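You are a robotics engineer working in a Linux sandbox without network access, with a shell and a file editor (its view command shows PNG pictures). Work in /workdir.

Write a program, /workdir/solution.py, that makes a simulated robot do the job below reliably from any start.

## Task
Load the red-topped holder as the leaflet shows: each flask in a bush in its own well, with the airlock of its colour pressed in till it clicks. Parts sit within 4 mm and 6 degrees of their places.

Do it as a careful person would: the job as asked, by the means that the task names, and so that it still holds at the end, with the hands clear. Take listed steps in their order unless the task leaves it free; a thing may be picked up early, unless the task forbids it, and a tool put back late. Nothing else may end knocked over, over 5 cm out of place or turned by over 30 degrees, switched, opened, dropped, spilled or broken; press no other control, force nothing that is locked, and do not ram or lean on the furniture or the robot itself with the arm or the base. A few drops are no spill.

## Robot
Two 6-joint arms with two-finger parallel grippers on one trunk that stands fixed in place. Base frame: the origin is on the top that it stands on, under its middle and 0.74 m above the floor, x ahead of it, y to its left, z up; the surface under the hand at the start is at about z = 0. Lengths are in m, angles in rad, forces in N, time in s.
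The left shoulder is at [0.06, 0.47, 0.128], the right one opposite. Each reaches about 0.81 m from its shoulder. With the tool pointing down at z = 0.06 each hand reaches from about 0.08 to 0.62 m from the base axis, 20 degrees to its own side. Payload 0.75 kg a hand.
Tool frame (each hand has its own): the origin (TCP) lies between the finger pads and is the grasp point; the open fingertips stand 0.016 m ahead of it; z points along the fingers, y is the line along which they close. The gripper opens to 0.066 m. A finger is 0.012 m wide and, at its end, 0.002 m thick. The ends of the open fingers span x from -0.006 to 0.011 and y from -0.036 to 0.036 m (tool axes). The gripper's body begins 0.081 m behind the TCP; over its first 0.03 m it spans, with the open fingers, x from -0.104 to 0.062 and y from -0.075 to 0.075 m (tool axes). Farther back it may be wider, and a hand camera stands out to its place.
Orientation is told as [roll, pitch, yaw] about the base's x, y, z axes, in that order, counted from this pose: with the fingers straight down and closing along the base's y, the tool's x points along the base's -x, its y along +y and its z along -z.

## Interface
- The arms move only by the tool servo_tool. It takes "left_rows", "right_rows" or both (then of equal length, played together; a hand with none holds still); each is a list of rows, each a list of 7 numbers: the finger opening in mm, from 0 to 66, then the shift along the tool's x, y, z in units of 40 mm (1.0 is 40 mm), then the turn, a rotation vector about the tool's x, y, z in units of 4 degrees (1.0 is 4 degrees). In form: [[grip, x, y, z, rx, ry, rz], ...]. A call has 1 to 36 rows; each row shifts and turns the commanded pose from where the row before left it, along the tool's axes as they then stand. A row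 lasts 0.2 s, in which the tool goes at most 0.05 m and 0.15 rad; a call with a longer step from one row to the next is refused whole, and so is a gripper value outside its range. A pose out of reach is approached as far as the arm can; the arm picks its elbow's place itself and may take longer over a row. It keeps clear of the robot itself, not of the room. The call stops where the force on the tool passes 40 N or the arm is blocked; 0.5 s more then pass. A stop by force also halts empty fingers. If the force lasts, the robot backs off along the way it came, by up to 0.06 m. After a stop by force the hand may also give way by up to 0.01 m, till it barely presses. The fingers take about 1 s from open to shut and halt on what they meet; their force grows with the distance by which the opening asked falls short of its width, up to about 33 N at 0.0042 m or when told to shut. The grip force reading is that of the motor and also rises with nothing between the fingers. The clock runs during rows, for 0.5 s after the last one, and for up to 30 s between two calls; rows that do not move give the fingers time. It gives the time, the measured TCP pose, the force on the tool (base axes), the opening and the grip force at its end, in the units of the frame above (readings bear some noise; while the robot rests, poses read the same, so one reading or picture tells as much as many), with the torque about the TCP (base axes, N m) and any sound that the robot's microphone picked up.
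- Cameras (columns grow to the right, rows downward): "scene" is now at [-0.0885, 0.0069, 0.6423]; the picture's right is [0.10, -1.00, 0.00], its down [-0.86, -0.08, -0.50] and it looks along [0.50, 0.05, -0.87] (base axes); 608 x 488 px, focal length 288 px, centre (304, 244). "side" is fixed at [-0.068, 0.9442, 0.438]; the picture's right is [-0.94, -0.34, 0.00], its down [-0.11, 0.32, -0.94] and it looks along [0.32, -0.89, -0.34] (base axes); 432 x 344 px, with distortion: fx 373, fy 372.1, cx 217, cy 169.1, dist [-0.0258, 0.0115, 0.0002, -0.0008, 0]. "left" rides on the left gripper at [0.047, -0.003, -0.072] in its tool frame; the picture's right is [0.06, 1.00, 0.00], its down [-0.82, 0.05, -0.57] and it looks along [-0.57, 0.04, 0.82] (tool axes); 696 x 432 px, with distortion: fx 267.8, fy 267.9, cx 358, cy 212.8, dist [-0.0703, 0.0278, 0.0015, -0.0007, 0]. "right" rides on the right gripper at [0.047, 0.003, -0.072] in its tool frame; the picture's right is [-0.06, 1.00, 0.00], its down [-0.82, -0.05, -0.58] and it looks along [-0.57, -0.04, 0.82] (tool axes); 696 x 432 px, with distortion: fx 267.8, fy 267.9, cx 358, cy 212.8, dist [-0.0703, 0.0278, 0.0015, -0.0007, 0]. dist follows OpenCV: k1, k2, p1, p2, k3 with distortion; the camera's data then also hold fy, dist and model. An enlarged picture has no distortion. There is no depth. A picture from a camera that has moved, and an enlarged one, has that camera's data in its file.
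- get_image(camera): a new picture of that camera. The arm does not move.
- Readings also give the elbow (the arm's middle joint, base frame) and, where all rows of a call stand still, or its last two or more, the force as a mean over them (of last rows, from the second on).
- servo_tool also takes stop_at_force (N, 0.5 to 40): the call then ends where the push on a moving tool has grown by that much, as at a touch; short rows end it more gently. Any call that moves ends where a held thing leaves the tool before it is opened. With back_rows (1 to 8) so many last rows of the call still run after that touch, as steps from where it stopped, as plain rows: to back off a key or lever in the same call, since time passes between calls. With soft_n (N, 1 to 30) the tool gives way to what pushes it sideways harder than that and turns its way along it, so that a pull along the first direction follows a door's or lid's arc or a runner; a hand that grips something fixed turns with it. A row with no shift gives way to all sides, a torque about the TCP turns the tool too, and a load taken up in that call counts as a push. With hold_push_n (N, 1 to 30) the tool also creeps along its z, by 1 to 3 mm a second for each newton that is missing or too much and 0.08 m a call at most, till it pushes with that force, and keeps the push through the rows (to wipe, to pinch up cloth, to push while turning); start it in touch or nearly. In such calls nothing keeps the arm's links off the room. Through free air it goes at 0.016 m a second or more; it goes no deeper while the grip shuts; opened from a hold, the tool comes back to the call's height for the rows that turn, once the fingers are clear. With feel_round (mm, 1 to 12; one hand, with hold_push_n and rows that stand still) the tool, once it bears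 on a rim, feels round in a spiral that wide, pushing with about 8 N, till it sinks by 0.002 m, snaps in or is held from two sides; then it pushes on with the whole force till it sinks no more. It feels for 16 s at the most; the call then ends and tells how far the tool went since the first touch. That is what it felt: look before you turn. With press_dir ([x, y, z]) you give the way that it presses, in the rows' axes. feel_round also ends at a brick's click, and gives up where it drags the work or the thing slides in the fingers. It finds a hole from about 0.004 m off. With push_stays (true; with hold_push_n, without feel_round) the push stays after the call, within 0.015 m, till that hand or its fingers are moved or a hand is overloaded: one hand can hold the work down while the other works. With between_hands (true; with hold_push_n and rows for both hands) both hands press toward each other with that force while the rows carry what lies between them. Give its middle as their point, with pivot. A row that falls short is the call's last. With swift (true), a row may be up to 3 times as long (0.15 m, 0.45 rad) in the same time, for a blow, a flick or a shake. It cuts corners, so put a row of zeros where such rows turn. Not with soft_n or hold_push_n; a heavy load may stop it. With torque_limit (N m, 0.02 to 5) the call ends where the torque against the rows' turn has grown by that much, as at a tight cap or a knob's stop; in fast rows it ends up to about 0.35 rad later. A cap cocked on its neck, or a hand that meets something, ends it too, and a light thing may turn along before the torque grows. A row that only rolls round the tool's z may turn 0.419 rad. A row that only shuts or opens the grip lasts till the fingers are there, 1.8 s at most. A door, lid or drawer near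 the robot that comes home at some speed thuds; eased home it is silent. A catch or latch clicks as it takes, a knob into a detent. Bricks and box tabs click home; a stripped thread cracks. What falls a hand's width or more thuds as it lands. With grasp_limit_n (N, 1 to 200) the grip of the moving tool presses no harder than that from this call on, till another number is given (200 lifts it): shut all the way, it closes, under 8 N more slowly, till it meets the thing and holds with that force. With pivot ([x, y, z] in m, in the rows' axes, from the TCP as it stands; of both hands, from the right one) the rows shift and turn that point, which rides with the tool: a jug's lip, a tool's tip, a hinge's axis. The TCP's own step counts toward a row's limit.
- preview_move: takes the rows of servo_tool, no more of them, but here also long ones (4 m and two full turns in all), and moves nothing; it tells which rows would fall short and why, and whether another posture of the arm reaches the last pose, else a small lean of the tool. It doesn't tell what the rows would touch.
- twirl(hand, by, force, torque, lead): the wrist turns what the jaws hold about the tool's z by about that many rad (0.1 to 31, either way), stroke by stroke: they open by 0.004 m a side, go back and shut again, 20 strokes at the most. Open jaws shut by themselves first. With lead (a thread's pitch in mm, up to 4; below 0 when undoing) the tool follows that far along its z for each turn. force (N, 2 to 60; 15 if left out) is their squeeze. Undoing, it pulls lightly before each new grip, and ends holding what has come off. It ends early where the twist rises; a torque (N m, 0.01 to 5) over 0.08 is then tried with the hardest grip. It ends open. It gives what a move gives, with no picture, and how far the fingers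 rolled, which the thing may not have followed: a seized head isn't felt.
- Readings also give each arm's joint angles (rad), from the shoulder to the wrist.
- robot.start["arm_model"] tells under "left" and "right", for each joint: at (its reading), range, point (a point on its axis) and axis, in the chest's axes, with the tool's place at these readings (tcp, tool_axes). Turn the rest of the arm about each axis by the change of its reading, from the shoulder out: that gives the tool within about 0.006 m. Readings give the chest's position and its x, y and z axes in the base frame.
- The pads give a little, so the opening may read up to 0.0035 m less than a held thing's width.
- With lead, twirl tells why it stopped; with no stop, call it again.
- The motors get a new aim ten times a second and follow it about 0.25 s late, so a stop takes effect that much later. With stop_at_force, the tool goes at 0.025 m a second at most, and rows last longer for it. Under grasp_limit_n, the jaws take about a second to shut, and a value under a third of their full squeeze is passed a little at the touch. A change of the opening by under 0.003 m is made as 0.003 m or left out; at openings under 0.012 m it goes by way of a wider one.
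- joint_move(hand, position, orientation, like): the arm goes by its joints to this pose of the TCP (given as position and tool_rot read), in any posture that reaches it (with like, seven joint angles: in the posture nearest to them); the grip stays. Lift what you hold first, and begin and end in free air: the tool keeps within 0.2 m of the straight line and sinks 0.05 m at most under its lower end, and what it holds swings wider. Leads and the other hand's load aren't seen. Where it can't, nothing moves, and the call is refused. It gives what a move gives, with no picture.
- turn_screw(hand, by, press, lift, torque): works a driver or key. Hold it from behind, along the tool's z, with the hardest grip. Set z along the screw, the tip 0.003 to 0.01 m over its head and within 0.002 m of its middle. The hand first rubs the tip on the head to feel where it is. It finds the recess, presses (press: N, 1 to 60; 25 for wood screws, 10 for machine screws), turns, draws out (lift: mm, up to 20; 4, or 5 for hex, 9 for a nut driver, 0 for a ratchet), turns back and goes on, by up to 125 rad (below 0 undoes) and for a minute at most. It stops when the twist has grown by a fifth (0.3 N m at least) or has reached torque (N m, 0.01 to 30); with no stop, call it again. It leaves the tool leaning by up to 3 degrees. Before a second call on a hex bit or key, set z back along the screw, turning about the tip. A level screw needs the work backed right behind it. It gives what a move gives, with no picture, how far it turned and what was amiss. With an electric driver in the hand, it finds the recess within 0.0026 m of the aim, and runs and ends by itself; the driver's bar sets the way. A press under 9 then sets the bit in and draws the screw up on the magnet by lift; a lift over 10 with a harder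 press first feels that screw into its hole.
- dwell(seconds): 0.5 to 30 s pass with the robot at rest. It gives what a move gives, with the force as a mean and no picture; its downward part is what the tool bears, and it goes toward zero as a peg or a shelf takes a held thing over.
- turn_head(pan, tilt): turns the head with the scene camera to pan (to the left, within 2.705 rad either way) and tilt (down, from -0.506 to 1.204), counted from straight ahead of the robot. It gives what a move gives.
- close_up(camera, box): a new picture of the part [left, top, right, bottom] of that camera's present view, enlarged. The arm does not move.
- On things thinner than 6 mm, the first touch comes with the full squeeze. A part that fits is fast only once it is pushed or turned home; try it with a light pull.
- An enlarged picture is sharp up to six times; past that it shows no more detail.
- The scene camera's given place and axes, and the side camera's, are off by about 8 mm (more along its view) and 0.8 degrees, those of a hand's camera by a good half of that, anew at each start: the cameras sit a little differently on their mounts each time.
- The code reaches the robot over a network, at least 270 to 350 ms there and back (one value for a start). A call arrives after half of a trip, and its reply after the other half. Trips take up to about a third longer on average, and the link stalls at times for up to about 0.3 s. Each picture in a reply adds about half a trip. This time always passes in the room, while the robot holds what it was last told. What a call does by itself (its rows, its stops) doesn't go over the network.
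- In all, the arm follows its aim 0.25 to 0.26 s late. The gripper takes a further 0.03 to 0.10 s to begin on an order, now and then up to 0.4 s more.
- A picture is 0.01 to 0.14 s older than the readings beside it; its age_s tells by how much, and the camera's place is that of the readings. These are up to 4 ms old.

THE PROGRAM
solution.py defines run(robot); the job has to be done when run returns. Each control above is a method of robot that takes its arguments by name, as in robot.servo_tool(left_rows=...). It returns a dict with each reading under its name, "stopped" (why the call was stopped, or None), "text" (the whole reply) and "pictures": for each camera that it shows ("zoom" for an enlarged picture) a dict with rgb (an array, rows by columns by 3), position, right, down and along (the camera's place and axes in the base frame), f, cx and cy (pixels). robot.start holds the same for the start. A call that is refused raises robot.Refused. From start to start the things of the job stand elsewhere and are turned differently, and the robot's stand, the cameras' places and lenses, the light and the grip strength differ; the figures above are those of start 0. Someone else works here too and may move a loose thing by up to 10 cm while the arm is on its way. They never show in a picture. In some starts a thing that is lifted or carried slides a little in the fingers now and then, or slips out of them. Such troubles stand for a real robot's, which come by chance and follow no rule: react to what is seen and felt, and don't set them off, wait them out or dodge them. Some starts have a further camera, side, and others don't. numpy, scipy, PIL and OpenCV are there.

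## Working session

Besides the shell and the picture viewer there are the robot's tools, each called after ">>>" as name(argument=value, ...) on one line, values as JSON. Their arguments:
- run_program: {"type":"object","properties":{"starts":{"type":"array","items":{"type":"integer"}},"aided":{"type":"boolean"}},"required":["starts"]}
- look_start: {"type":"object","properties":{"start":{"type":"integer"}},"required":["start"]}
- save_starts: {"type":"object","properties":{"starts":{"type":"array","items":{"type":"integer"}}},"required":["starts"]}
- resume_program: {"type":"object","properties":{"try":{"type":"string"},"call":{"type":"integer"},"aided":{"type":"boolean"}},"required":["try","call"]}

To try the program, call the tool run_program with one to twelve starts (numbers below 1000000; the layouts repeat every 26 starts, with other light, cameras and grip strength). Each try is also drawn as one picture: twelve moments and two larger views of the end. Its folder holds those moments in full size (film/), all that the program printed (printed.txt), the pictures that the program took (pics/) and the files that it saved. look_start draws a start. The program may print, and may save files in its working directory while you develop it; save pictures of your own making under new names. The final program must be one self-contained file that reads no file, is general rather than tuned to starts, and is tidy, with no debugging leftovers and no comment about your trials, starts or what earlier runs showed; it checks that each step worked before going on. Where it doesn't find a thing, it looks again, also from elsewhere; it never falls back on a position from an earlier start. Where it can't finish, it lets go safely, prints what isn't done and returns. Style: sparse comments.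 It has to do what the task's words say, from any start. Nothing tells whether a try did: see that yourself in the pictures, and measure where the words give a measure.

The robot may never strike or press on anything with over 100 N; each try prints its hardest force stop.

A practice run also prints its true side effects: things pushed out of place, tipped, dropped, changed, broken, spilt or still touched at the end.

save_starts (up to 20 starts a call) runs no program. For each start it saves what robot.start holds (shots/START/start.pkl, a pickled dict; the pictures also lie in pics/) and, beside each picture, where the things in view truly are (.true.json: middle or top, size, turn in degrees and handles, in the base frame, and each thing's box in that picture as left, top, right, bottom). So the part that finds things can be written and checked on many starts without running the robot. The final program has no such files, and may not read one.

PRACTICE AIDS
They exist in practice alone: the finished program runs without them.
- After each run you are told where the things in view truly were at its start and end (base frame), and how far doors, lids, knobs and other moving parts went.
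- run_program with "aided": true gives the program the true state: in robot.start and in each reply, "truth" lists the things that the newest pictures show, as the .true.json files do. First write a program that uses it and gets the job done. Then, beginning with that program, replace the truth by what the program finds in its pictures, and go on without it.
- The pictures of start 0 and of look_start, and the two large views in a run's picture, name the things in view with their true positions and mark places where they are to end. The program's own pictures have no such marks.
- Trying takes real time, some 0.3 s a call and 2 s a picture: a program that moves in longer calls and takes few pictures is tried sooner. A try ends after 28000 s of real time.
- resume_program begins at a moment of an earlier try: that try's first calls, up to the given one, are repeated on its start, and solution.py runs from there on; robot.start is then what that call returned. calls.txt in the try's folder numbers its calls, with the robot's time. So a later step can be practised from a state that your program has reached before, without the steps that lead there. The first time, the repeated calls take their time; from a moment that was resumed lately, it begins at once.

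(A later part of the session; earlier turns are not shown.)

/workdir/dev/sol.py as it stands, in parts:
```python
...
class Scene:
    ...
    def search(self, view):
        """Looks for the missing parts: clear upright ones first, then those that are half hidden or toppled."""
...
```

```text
......................................................................................................................................................................................................................................................................................................................................................................................................................................................................................................................................................................................................................................................................................................................................................................................................................................................................................................................................................................................................................................................................................................................................................................................................................................................................................................................................................................................................................................................................................................................................................................................................................................................................................................................................................................................................................................................................................................................................................................................................................................................................................................................................................................................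.............................................................................................................................................................................................................................................................................................................................................................................................................

start 17: the program ran to its end; ended at 574 s after 364 calls; force stops 0; side effects: none; picture: runs/013_start17/film.png
truly, at the start (base frame, m): well bush middle [0.17, -0.256, 0.025], turned -139.0 degrees; red banded flask middle [0.122, 0.127, 0.064], turned -27.0 degrees; well bush middle [0.44, -0.168, 0.025], turned 173.0 degrees; yellow banded flask middle [0.35, 0.129, 0.064], turned 20.0 degrees; well bush middle [0.501, -0.278, 0.025], turned -43.0 degrees; blue banded flask middle [0.156, 0.296, 0.064], turned -14.0 degrees; well bush middle [0.227, -0.363, 0.025], turned 79.0 degrees; green banded flask middle [0.455, 0.174, 0.064], turned -137.0 degrees; red topped airlock middle [0.521, -0.509, 0.04], turned -97.0 degrees; yellow topped airlock middle [0.361, -0.351, 0.04], turned -80.0 degrees; blue topped airlock middle [0.235, -0.566, 0.04], turned 146.0 degrees; green topped airlock middle [0.398, -0.293, 0.04], turned -174.0 degrees
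truly, at the end (base frame, m): well bush middle [0.352, 0.035, 0.033], turned -135.0 degrees; red banded flask middle [0.352, 0.035, 0.07], turned -3.0 degrees; well bush middle [0.266, -0.051, 0.033], turned -166.0 degrees; yellow banded flask middle [0.266, -0.052, 0.07], turned -3.0 degrees; well bush middle [0.352, -0.051, 0.033], turned -8.0 degrees; blue banded flask middle [0.353, -0.052, 0.07], turned -14.0 degrees; well bush middle [0.267, -0.136, 0.033], turned 105.0 degrees; green banded flask middle [0.268, -0.137, 0.07], turned -164.0 degrees; red topped airlock middle [0.352, 0.035, 0.16], turned -37.0 degrees; yellow topped airlock middle [0.266, -0.052, 0.16], turned -44.0 degrees; blue topped airlock middle [0.353, -0.052, 0.16], turned -130.0 degrees; green topped airlock middle [0.268, -0.137, 0.16], turned -138.0 degrees
.......................................................................................................................................................................................................................................................................................................................................................................................................................................................................................................................................................................................................................................................................................................................................................................................................................................................................................................................................................................................................................................................................................................................................................................................................................................................................................................................................................................................................................................................................................................................................................................................................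............................................................................................................................................................................................................................................................................................................................................................................................................................................................................................................................................................................................................................................................................................................................................................................................................................................................................................................................................................................................

start 18: the program ran to its end; ended at 624 s after 393 calls; force stops 0; side effects: none; picture: runs/013_start18/film.png
truly, at the start (base frame, m): well bush middle [0.187, -0.129, 0.025], turned 161.0 degrees; red banded flask middle [0.445, 0.467, 0.064], turned -51.0 degrees; well bush middle [0.067, -0.161, 0.025], turned -13.0 degrees; yellow banded flask middle [0.435, 0.126, 0.064], turned 146.0 degrees; well bush middle [0.089, -0.338, 0.025], turned -55.0 degrees; blue banded flask middle [0.122, 0.154, 0.064], turned 97.0 degrees; well bush middle [0.434, -0.289, 0.025], turned -50.0 degrees; green banded flask middle [0.432, 0.21, 0.064], turned 156.0 degrees; red topped airlock middle [0.513, -0.394, 0.04], turned -9.0 degrees; yellow topped airlock middle [0.512, -0.259, 0.04], turned -90.0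 degrees; blue topped airlock middle [0.281, -0.196, 0.04], turned 98.0 degrees; green topped airlock middle [0.103, -0.273, 0.04], turned 1.0 degrees; leaflet middle [0.596, 0.041, 0.133], turned -91.0 degrees
truly, at the end (base frame, m): well bush middle [0.351, 0.135, 0.033], turned -176.0 degrees; red banded flask middle [0.35, 0.134, 0.07], turned -95.0 degrees; well bush middle [0.267, 0.049, 0.033], turned -41.0 degrees; yellow banded flask middle [0.267, 0.05, 0.07], turned 125.0 degrees; well bush middle [0.267, -0.035, 0.033], turned -45.0 degrees; blue banded flask middle [0.352, 0.049, 0.07], turned 121.0 degrees; well bush middle [0.351, 0.049, 0.033], turned -17.0 degrees; green banded flask middle [0.267, -0.035, 0.07], turned 121.0 degrees; red topped airlock middle [0.35, 0.134, 0.16], turned 99.0 degrees; yellow topped airlock middle [0.267, 0.05, 0.16], turned -42.0 degrees; blue topped airlock middle [0.352, 0.049, 0.16], turned 111.0 degrees; green topped airlock middle [0.267, -0.035, 0.16], turned -11.0 degrees
................................................................................................................................................................................................................................................................................................................................................................................................................................................................................................................................................................................................................................................................................................................................................................................................................................................................................................................................................................................................................................................................................................................................................................................................................................................................................................................................................................................................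...................................................................................................................................................................................................................................................................................................................................................................................................................................................................................................................................................................................................................................................................................................................................................................................................................................................................................................................................................................................................................................................................................................................................................................................................

start 21: the program ran to its end; ended at 563 s after 326 calls; force stops 0; side effects: none; picture: runs/013_start21/film.png
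truly, at the start (base frame, m): well bush middle [0.424, -0.216, 0.025], turned -155.0 degrees; red banded flask middle [0.15, 0.128, 0.064], turned -144.0 degrees; well bush middle [0.376, -0.617, 0.025], turned 97.0 degrees; yellow banded flask middle [0.046, 0.241, 0.064], turned 162.0 degrees; well bush middle [0.117, 0.019, 0.025], turned -123.0 degrees; blue banded flask middle [0.326, 0.372, 0.064], turned -157.0 degrees; well bush middle [0.045, -0.309, 0.025], turned 16.0 degrees; green banded flask middle [0.453, 0.107, 0.064], turned 113.0 degrees; red topped airlock middle [0.399, -0.353, 0.04], turned -26.0 degrees; yellow topped airlock middle [0.464, -0.514, 0.04], turned -93.0 degrees; blue topped airlock middle [0.251, -0.232, 0.04], turned 39.0 degrees; green topped airlock middle [0.204, -0.453, 0.015], turned 92.0 degrees
truly, at the end (base frame, m): well bush middle [0.351, -0.05, 0.033], turned -105.0 degrees; red banded flask middle [0.352, 0.035, 0.07], turned -132.0 degrees; well bush middle [0.267, -0.136, 0.033], turned -166.0 degrees; yellow banded flask middle [0.266, -0.049, 0.07], turned -174.0 degrees; well bush middle [0.352, 0.034, 0.033], turned -102.0 degrees; blue banded flask middle [0.35, -0.051, 0.07], turned 166.0 degrees; well bush middle [0.266, -0.049, 0.033], turned -16.0 degrees; green banded flask middle [0.268, -0.137, 0.07], turned 102.0 degrees; red topped airlock middle [0.352, 0.035, 0.16], turned 9.0 degrees; yellow topped airlock middle [0.266, -0.049, 0.16], turned -20.0 degrees; blue topped airlock middle [0.35, -0.051, 0.16], turned 39.0 degrees; green topped airlock middle [0.204, -0.453, 0.015], turned 92.0 degrees
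................................................................................................................................................................................................................................................................................................................................................................................................................................................................................................................................................................................................................................................................................................................................................................................................................................................................................................................................................................................................................................................................................................................................................................................................................................................................................................................................................................................................................................................................................................................................................................................................................................................................................................................................................................................................................................................................................................................................................................................................................................................................................................................................................................................................................................................................................................................................................................................................................................................................................................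...................................................................................................

start 23: the program ran to its end; ended at 583 s after 369 calls; force stops 0; side effects: none; picture: runs/013_start23/film.png
truly, at the start (base frame, m): well bush middle [0.121, -0.005, 0.025], turned -152.0 degrees; red banded flask middle [0.407, 0.53, 0.064], turned 0.0 degrees; well bush middle [0.178, -0.34, 0.025], turned -120.0 degrees; yellow banded flask middle [0.062, 0.196, 0.064], turned -87.0 degrees; well bush middle [0.07, -0.16, 0.025], turned 151.0 degrees; blue banded flask middle [0.272, 0.332, 0.064], turned -26.0 degrees; well bush middle [0.322, -0.115, 0.025], turned -56.0 degrees; green banded flask middle [0.455, 0.251, 0.064], turned -96.0 degrees; red topped airlock middle [0.436, -0.097, 0.04], turned -157.0 degrees; yellow topped airlock middle [0.371, -0.369, 0.04], turned -101.0 degrees; blue topped airlock middle [0.168, -0.11, 0.04], turned 45.0 degrees; green topped airlock middle [0.215, -0.034, 0.04], turned 130.0 degrees; leaflet middle [0.611, 0.194, 0.133], turned -92.0 degrees
truly, at the end (base frame, m): well bush middle [0.351, 0.235, 0.033], turned -143.0 degrees; red banded flask middle [0.351, 0.235, 0.07], turned -49.0 degrees; well bush middle [0.267, 0.065, 0.033], turned -95.0 degrees; yellow banded flask middle [0.267, 0.15, 0.07], turned -63.0 degrees; well bush middle [0.267, 0.149, 0.033], turned -163.0 degrees; blue banded flask middle [0.352, 0.15, 0.07], turned -38.0 degrees; well bush middle [0.352, 0.15, 0.033], turned -45.0 degrees; green banded flask middle [0.267, 0.064, 0.07], turned -132.0 degrees; red topped airlock middle [0.351, 0.235, 0.16], turned -133.0 degrees; yellow topped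 airlock middle [0.267, 0.15, 0.16], turned -41.0 degrees; blue topped airlock middle [0.352, 0.15, 0.16], turned 81.0 degrees; green topped airlock middle [0.267, 0.064, 0.16], turned 142.0 degrees
.........................................................................................................................................................................................................................................................................................................................................................................................................................................................................................................................................................................................................................................................................................................................................................................................................................................................................................................................................................................................................................................................................................................................................................................................................................................................................................................................................................................................................................................................................................................................................................................................................................................................................................................................................................................................................................................................................................................................................................................................................................................................................................................................................................................................................................................................................................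..........................................................................................................................................................................................................................................................................................................
```

```bash
cd /workdir; cat > dev/rep.py <<'E'
import re,glob,sys,pickle
import numpy as np
# anomalies of a batch of runs
vec=lambda s:np.array(s.split(),float)
for d in sorted(glob.glob(f'/workdir/runs/{sys.argv[1]}*')):
    T=[l.strip() for l in open(d+'/printed.txt') if not l.startswith('...')]
    print('---',d.split('/')[-1],'carries',sum('===' in l for l in T),'snaps',sum('snap' in l for l in T),T[-1][-28:]);prev=''
    L,M=pickle.load(open(d+'/log.pkl','rb'))
    for n,(a,k,r) in enumerate(L):
        if isinstance(r,str):print('  refused',n,r[:100]);continue
        for x in r:
            if 'leant' in x or 'out of reach' in x or 'touch' in x:print('  ',n,x)
    if sum(a=='turn_head' for a,k,r in L)>1:print('   pans',[n for n,(a,k,r) in enumerate(L) if a=='turn_head'])
    for l in T:
        bad=re.search('Trying|Stopped|Traceback|Error|No click|File "',l) or ('!!' in l and 'snap' not in l)
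        m=re.match(r'\[.*?\] load (.*?) (\d\.\d\d) \[(.*?)\]( TRUE-off \[(.*?)\])?',l)
        if m:v=vec(m[3]);bad=np.abs(v[:3]).max()>2.5 or np.abs(v[3:]).max()>40 or float(m[2])<.6 or (m[5] and np.abs(vec(m[5])).max()>4.5)
        m=re.match(r'\[.*?\] (found|spot) (.*?) (\d\.\d\d) \[(.*?)\] (\S+)( TRUE-off \[(.*?)\])?',l)
        if m:bad=float(m[3])<.6 or (m[7] and np.abs(vec(m[7])).max()>(7 if m[1]=='found' else 4))
        m=re.match(r'\[.*?\] track (.*?) (\d\.\d\d)',l)
        if m:bad=float(m[2])<.45
        m=re.match(r'\[.*?\] aim \S+ (\S+) \S+ \S+ \[(.*?)\]',l)
        if m:bad=float(m[1])<.5 or np.abs(vec(m[2])).max()>4.5
        m=re.match(r'\[.*?\] (in|home|at grasp|over|down \S+|press \d+) \[(.*?)\].*\[(.*?)\]',l)
        if m:
            v,F=vec(m[2]),vec(m[3]);bad=np.abs(F).max()>(29 if 'press' in l else 15) or (m[1]=='over' and prev in('in','press')) or (m[1]=='home' and v[2]>8) or ('down' not in l and np.abs(v[:2]).max()>4.5);prev=m[1].split()[0]
        if '===' in l:prev=''
        if ' route ' in l:bad=vec(l.split('[')[-1][:-1]).min()<3
        if bad:print('  ',re.sub(' +',' ',l)[:130])
E
python3 dev/rep.py 013
```

```text
--- 013_start10 carries 14 snaps 4 5 601] cpu 35.92 wall 858.56
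   [246 407] load blue airlock 0.94 [ 1.1 -0.1 3.9 0. -5.5 -0. ] TRUE-off [-1.7 -0.3 0.4] tilt 0
--- 013_start13 carries 12 snaps 4 7 565] cpu 33.70 wall 832.84
   [225 392] over [ 0. -0.5 58.5] [-2.6 7.5 -5.4]
   [253 439] press 12 [-3.1 -6.3 0.4] 1.32 [ 3.6 8.5 11.3]
--- 013_start14 carries 13 snaps 4 1 586] cpu 37.47 wall 844.70
   pans [3, 40, 47]
   [131 223] route 23 [3 0] [ 1. 1. 20.2]
   [252 417] load red airlock 0.85 [ 1.8 -0. 3.6 3.3 -11.8 -1.7] TRUE-off [-1.7 -0.2 0.5] tilt 0
--- 013_start17 carries 14 snaps 4 4 571] cpu 34.48 wall 819.55
   [73 135] !! servo_tool stopped in row 6 (right hand): the held thing left the tool; the commanded pose is now the measured one Non
   Trying again: stopped in row 6 (right hand): the held thing left the tool; the commanded pose is now the measured one.
   [135 231] !! servo_tool stopped in row 4 (right hand): the held thing left the tool; the commanded pose is now the measured one No
   Trying again: stopped in row 4 (right hand): the held thing left the tool; the commanded pose is now the measured one.
   [252 409] load green flask 0.59 [ 1.2 -0.1 1.1 -2.9 -1.9 2.3] TRUE-off [ 1.2 0.2 -0.7] tilt 1
   [271 437] spot red airlock 0.88 [1.3 2.8 2.5] 0.00 TRUE-off [-1.2 4.8 2. ] tilt 0
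   [276 445] load red airlock 0.77 [ 0.2 -0.1 -1. 13.2 -9.5 -5.9] TRUE-off [-1.2 4.7 2.9] tilt 1
   [296 474] spot blue airlock 0.83 [0.1 4. 0. ] 0.00 TRUE-off [-0.8 5.5 -0.5] tilt 0
   [301 482] load blue airlock 0.80 [ -1.3 -0.3 -1.5 -13.7 -2.9 4.2] TRUE-off [-0.8 5.3 0.6] tilt 1
--- 013_start18 carries 14 snaps 4 3 621] cpu 36.28 wall 880.41
   [80 146] load bush 0.69 [ 4.8 0.5 2.1 -5.2 -35.7 0.5] TRUE-off [-1.5 -1.6 2.9] tilt 1
   [127 220] route 16 [5 0] [-8.1 -8.1 25. ]
   [132 230] down -3 [ 201. -278.8 0.2] [-2. -2.4 15.6]
   [280 455] press 8 [-2.2 -4.7 2. ] 0.51 [4.2 6.5 7.6]
--- 013_start21 carries 12 snaps 3 6 560] cpu 59.61 wall 825.19
   [119 235] spot bush 0.12 [-0.7 0.4 2.2] 0.00 TRUE-off [43.9 26.1 2.2] tilt 0
   Trying again: the bush is not where it was seen.
   [268 476] press 16 [-3.8 -5.6 -1.1] 1.28 [ 0.6 2.6 19.3]
   Stopped, as the next part is not in sight or cannot be reached. Not done: airlock for green.
--- 013_start23 carries 14 snaps 4 9 580] cpu 42.37 wall 845.98
   [121 207] spot bush 0.13 [ 8.5 -4.5 9.5] 0.00 TRUE-off [-24.1 -47.8 9.5] tilt 0
   Trying again: the bush is not where it was seen.
--- 013_start27 carries 13 snaps 4 1 585] cpu 43.85 wall 903.49
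   pans [3, 40, 47, 54]
   [53 93] found green airlock 0.55 [ 188.9 -514. 15.9] 89.87 TRUE-off [-2.6 1.2 1. ] tilt 89
   [263 421] press 12 [-2.3 -6. 0. ] 1.02 [ 3.3 7.9 10.9]
--- 013_start3 carries 13 snaps 4 9 603] cpu 37.58 wall 904.59
   [172 302] route 35 [4 0] [-1. -1. 20.]
   [297 507] aim False 0.32 0.87 0.69 [-0. 1.1 -0.2]
--- 013_start34 carries 15 snaps 4 7 609] cpu 36.44 wall 895.76
   [334 517] load red airlock 0.83 [ 0.8 0. -2.7 8.4 -14.7 -2.3] TRUE-off [-1.8 0.4 0.6] tilt 1
--- 013_start38 carries 17 snaps 4  690] cpu 63.49 wall 1064.98
   [50 99] !! servo_tool stopped in row 4 (right hand): the held thing left the tool; the commanded pose is now the measured one None
   Trying again: stopped in row 4 (right hand): the held thing left the tool; the commanded pose is now the measured one.
   [66 124] !! servo_tool stopped in row 4 (right hand): the held thing left the tool; the commanded pose is now the measured one Non
   Trying again: stopped in row 4 (right hand): the held thing left the tool; the commanded pose is now the measured one.
   [82 149] !! servo_tool stopped in row 4 (right hand): the held thing left the tool; the commanded pose is now the measured one Non
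   Trying again: stopped in row 4 (right hand): the held thing left the tool; the commanded pose is now the measured one.
   [93 158] found red airlock 0.55 [ 145.8 -574.7 3.1] 18.88 TRUE-off [ 5.3 -26. -15.5] tilt 3
   Trying again: the fingers missed the bush.
   [109 190] track bush 0.07 [-3.4 3.2 -0. ] TRUE-off [-82.6 55.8 -0. ] tilt 0
   [225 375] track red airlock 0.06 [-4.6 -0.1 -0. ] TRUE-off [-95.7 59.2 24.5] tilt 89
   [369 615] spot red airlock 0.87 [2.4 2.5 5.4] 87.55 TRUE-off [1.2 2.7 4.5] tilt 89
   [398 668] load red airlock 0.81 [ -0.6 0.1 0.7 -12.9 -125.1 3.1] TRUE-off [ 0.9 -4.6 0.3] tilt 0
   [400 673] load red airlock 0.86 [ 0.6 -0.2 -1.9 19.1 114.5 -5.1] TRUE-off [-1.2 0.4 1.2] tilt 7
--- 013_start7 carries 13 snaps 4 1 572] cpu 37.73 wall 873.99
   [291 485] load red airlock 0.90 [ 1.4 0. 4.5 -6.8 4.9 2.1] TRUE-off [-1.5 0.4 0.9] tilt 1
```

```bash
cd /workdir && wc -l src/* && cat src/60_plan.py && cat dev/replay.py dev/ed.py build.sh
```

```text
  160 src/10_geometry.py
  292 src/20_shapes.py
  255 src/30_vision.py
  200 src/40_scene.py
  204 src/50_arm.py
  157 src/60_plan.py
  432 src/70_job.py
 1700 total


# ---------------------------------------------------------------- planning

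TILTS = np.array([-0.9, -0.7, -0.35, 0.0, 0.15, 0.3, 0.42, 0.52, 0.62, 0.75, 0.9])
HEADINGS = turn('z', np.arange(0, 360, 12) * DEG)
STANDOFF = 60 * MM
HOPELESS = 1000.0
HOVER = 20
SHALLOW = 12

Plan = namedtuple('Plan', 'cost pick_cost arm part grasp goal')


def grasps(kind, rise=0):
    """Tool poses in a part's frame, by tilt and heading."""
    return HEADINGS @ shift((kind.hold + rise) * MM * Z) @ turn('y', -TILTS)[:, None] @ DOWN @ shift(-PAD)


def jaws(kind):
    return min(kind.width + 20, WIDE_OPEN)


def excess(value, limit, scale):
    return (np.maximum(value - limit, 0) / scale) ** 2


def room(scene, arm, poses, margin=0.0):
    """The room round the arm and its load at each of these tool poses."""
    skins = arm.skin(poses, arm.opening or arm.sense('gripper_width') / MM)
    gaps = [scene.clearance(skin) - spare * MM for skin, spare in zip(skins, (0, 4, 10, 12))]
    if arm.load:
        gaps.append(scene.clearance(apply(poses @ arm.load.T, arm.load.skin())))
    return np.min(gaps, 0) - margin


def lift_height(scene, part, T):
    """How far a part at the pose T has to rise to come clear of what is round its foot."""
    if abs(T[2, 3] / MM - part.kind.seat) < 0.01:
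        return (part.kind.entry + HOVER) * MM - T[2, 3]
    heights = np.arange(20, 85, 5) * MM
    low_things = [thing for thing in scene.blocks + scene.known
                  if thing is not part and thing.foot[2] + thing.height < 0.065]
    skin = apply(shift(np.outer(heights, Z)) @ T, part.skin())
    gap = np.min([thing.distance(skin).min(1) for thing in low_things], 0)
    return heights[np.argmax(np.minimum(gap, 12 * MM))]


def awkwardness(scene, arm, part, T, holds):
    """What it costs to take or leave the part at the pose T with each of these grasps, and the joint angles."""
    poses = (T @ holds).reshape(-1, 4, 4)
    stations = np.stack([poses, poses @ shift(-STANDOFF / 2 * Z), poses @ shift(-STANDOFF * Z),
                         shift(lift_height(scene, part, T) * Z) @ poses])
    q = arm.angles(stations)
    cost = (excess(-q[..., 2].min(0), -0.95, 0.3) + excess(q[..., 2].max(0), 2.6, 0.2)
            + (q[0, :, 3] / 0.7) ** 2 + (q[0, :, 5] / 1.8) ** 2)
    able = reachable(q[[0, 1, 3]], 0.5 * bool(arm.load)).all(0)
    cost[~able] = HOPELESS
    if able.any():
        stations[0] = shift((12 if part.kind is BUSH and T[2, 3] > MM else 3) * MM * Z) @ poses
        skins = arm.skin(stations[:3, able].reshape(-1, 4, 4), jaws(part.kind))
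        for skin, (least, ample) in zip(skins, np.array([(1, 13), (5, 25), (10, 40), (12, 40)]) * MM):
            gap = scene.clearance(skin, [part]).reshape(3, -1).min(0)
            cost[able] += excess(-gap, -ample, (ample - least) / 3) + HOPELESS * (gap < least)
    return cost.reshape(holds.shape[:-2]), q[0].reshape(holds.shape[:-2] + (6,))


class Planner:
    """Chooses arms, grasps and stopovers for the scene as it now stands."""

    def __init__(self, scene, arms, setbacks):
        self.scene, self.arms, self.setbacks, self.tables = scene, arms, setbacks, {}

    def table(self, arm, part, T, rise):
        key = arm, part, T.tobytes(), rise
        if key not in self.tables:
            self.tables[key] = awkwardness(self.scene, arm, part, T, grasps(part.kind, rise))
        return self.tables[key]

    def reluctance(self, arm, part):
        """A toll on grasps like those that have failed, once a part has given trouble twice."""
        failed = [plan for plan in self.setbacks if plan.part is part]
        toll = np.zeros((len(TILTS), len(HEADINGS)))
        for plan in failed:
            if plan.arm is arm and len(failed) > 1:
                toll += 1 + 2 * (norm(grasps(part.kind) - plan.grasp, axis=(2, 3)) < 0.4)
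        return toll

    def direct(self, part, source, goal, rise=0):
        """The best way for one arm to carry the part from the source to the goal."""
        tilting = ((TILTS - 0.25) / 0.4) ** 2
        if goal[2, 3] > MM:
            tilting += HOPELESS * ((TILTS < 0) | (TILTS > 0.7)) + excess(TILTS, 0.35, 0.15)
        plans = []
        for arm in self.arms:
            (take, q0), (leave, q1) = self.table(arm, part, source, rise), self.table(arm, part, goal, rise)
            take = take + self.reluctance(arm, part) * (source is part.T)
            twist = 0.15 * ((q0[:, :, None, 3:] - q1[:, None, :, 3:]) ** 2).sum(-1)
            cost = tilting[:, None, None] + take[:, :, None] + leave[:, None] + twist
            best = np.unravel_index(cost.argmin(), cost.shape)[:2]
            plans.append(Plan(cost.min(), take[best], arm, part, grasps(part.kind, rise)[best], goal))
        return min(plans, key=lambda plan: plan.cost)

    def free_spots(self, part, eye):
        """Roomy places on the table that the scene camera can see, spread over both arms' reach."""
        spots = grid(np.arange(0.1, 0.5, 0.02), np.arange(-0.5, 0.51, 0.02), [0])
        gap = np.full(len(spots), 0.1)
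        for thing in self.scene.obstacles:
            if thing is not part:
                gap = np.minimum(gap, thing.distance(spots + 15 * MM * Z))
                if thing in self.scene.known:
                    gap[thing.hides(spots + 20 * MM * Z, eye) | thing.hides(spots + 60 * MM * Z, eye)] = 0
        chosen_spots = []
        for k in np.argsort(0.15 * np.abs(spots[:, 1]) + 0.1 * np.abs(spots[:, 0] - 0.2) - gap):
            if gap[k] > 45 * MM and all(norm(spots[k] - other) > 0.09 for other in chosen_spots):
                chosen_spots.append(spots[k])
        return [shift(spot) for spot in chosen_spots[:14]]

    def stopover(self, part, goals, eye):
        """The best way to a free spot from which the part can go on to one of the goals."""
        plans = [Plan(2 * HOPELESS, HOPELESS, None, part, None, None)]
        for spot in self.free_spots(part, eye):
            first = self.direct(part, part.T, spot)
            if first.cost >= HOPELESS and part.kind is AIRLOCK:
                first = self.direct(part, part.T, spot, SHALLOW)
            onward = min((self.direct(part, spot, goal).cost for goal in goals), default=0)
            plans.append(first._replace(cost=first.cost + onward + norm(spot[:3, 3] - part.foot) + 4))
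        return min(plans, key=lambda plan: plan.cost)


def route(scene, arm, goal, margin=0.0):
    """Joint angles from here to the goal pose, raised and drawn in where things are in the way, with the room left."""
    start, end = arm.q, arm.angles(goal)
    if not reachable(end, 1):
        raise Retry(f'the {arm.side} arm does not reach that far')
    spine = arm.pose(np.linspace(start, end, int(np.max(np.abs(end - start) * [26, 22, 16, 8, 10, 6])) + 2))
    inward = unit((arm.shoulder - spine[:, :3, 3]) * [1, 1, 0])
    nodes = grid(np.arange(len(spine)), np.arange(12), np.arange(-3, 8))
    poses = shift(20 * MM * (nodes[:, 1:2] * Z + nodes[:, 2:] * inward[nodes[:, 0]])) @ spine[nodes[:, 0]]
    q = arm.angles(poses)
    usable = reachable(q) | ~nodes[:, 1:].any(1)
    nodes, poses, q = nodes[usable], poses[usable], q[usable]
    gap = room(scene, arm, poses, margin)
    first, last = np.flatnonzero(~nodes[:, 1:].any(1))[[0, -1]]
    toll = 1 + excess(-gap, -30 * MM, 7 * MM) + excess(-gap, -8 * MM, 0.5 * MM)
    a, b = cKDTree(nodes).query_pairs(1.8, output_type='ndarray').T
    lengths = norm(nodes[a] - nodes[b], axis=1) * (toll[a] + toll[b])
    _, toward = dijkstra(csr_matrix((lengths, (a, b)), (len(nodes),) * 2), False, last, True)
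    chain = [first]
    while chain[-1] != last:
        chain.append(toward[chain[-1]])
    trace('route', len(chain), nodes[chain, 1:].max(0), np.array([gap[first], gap[chain].min(), gap[last]]) / MM) if gap[chain].min() < 8 * MM else 0  #D
    if gap[last] < -4 * MM or gap[chain].min() < min(4 * MM, gap[first], gap[last]) - 2 * MM:
        raise Retry(f'there is no free way for the {arm.side} arm')
    fine = np.repeat(chain[:1] + chain + chain[-1:], 6)
    return (gaussian_filter1d(q[fine], 3.5, axis=0, mode='nearest', truncate=3),
            minimum_filter1d(gap[fine], 19, mode='nearest'))
from lab import *
class End(BaseException):pass
class Replay:
    class Refused(Exception):pass
    def __init__(s,run,upto=None,fake=False):
        s.dir=glob.glob(f'/workdir/runs/{run}')[0];s.log=pickle.load(open(s.dir+'/log.pkl','rb'))[0][:upto];s.fake=fake
        F=sorted((f for f in glob.glob(s.dir+'/pics/*.png') if '/000_' not in f),key=lambda f:int(f.split('/')[-1].split('_')[0]));s.files={}
        for i,(n,k,r) in enumerate(s.log):
            for c in ([] if isinstance(r,str) else r['pictures']):
                if i==0:s.files[i,c]=s.dir+f'/pics/000_{c}.png'
                elif F:s.files[i,c]=F.pop(0);assert c in s.files[i,c]
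        s.i=0;s.start=s.get(0);s.last=dict(s.start)
    def get(s,i):
        r=s.log[i][2]
        if isinstance(r,str):raise s.Refused(r)
        return dict(r,pictures={c:dict(p,rgb=cv2.imread(s.files[i,c])[:,:,::-1].copy()) for c,p in r['pictures'].items()})
    def __getattr__(s,name):
        def f(**k):
            s.i+=1
            if s.i<len(s.log) and s.log[s.i][0]==name:r=s.get(s.i);s.last.update(r);return r
            if not s.fake:raise End(s.i,name)
            s.log=[]
            if name=='close_up':raise End()
            for a in s.job.arms:s.last[a.side+'_position']=a.command[:3,3];s.last[a.side+'_tool_rot']=Rotation.from_matrix((a.command@DOWN)[:3,:3]).as_euler('xyz');s.last[a.side+'_gripper_width']=(a.opening or s.w)*MM
            return dict(s.last,pictures=s.start['pictures'])
        return f
def replay(run,upto=None,fake=False):
    LOG.clear();R=Replay(run,upto,fake);J=R.job=Job(Spy(R));J.R=R
    try:J.work()
    except (End,GiveUp) as e:print('END',e)
    return J
if __name__=='__main__':replay(sys.argv[1])
import glob
def sub(f,*pairs):
    f=glob.glob('/workdir/src/%s*'%f)[0];s=open(f).read()
    for a,b in pairs:
        assert a in s,a
        s=s.replace(a,b)
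    open(f,'w').write(s)
#!/bin/bash
cd /workdir; cat src/*.py dev/wrap.py > dev/sol.py
if [ "$1" = final ]; then cat src/*.py | grep -v '#D$' > solution.py; elif [ "$1" = dev ]; then cat dev/sol.py $2 > solution.py; fi
```

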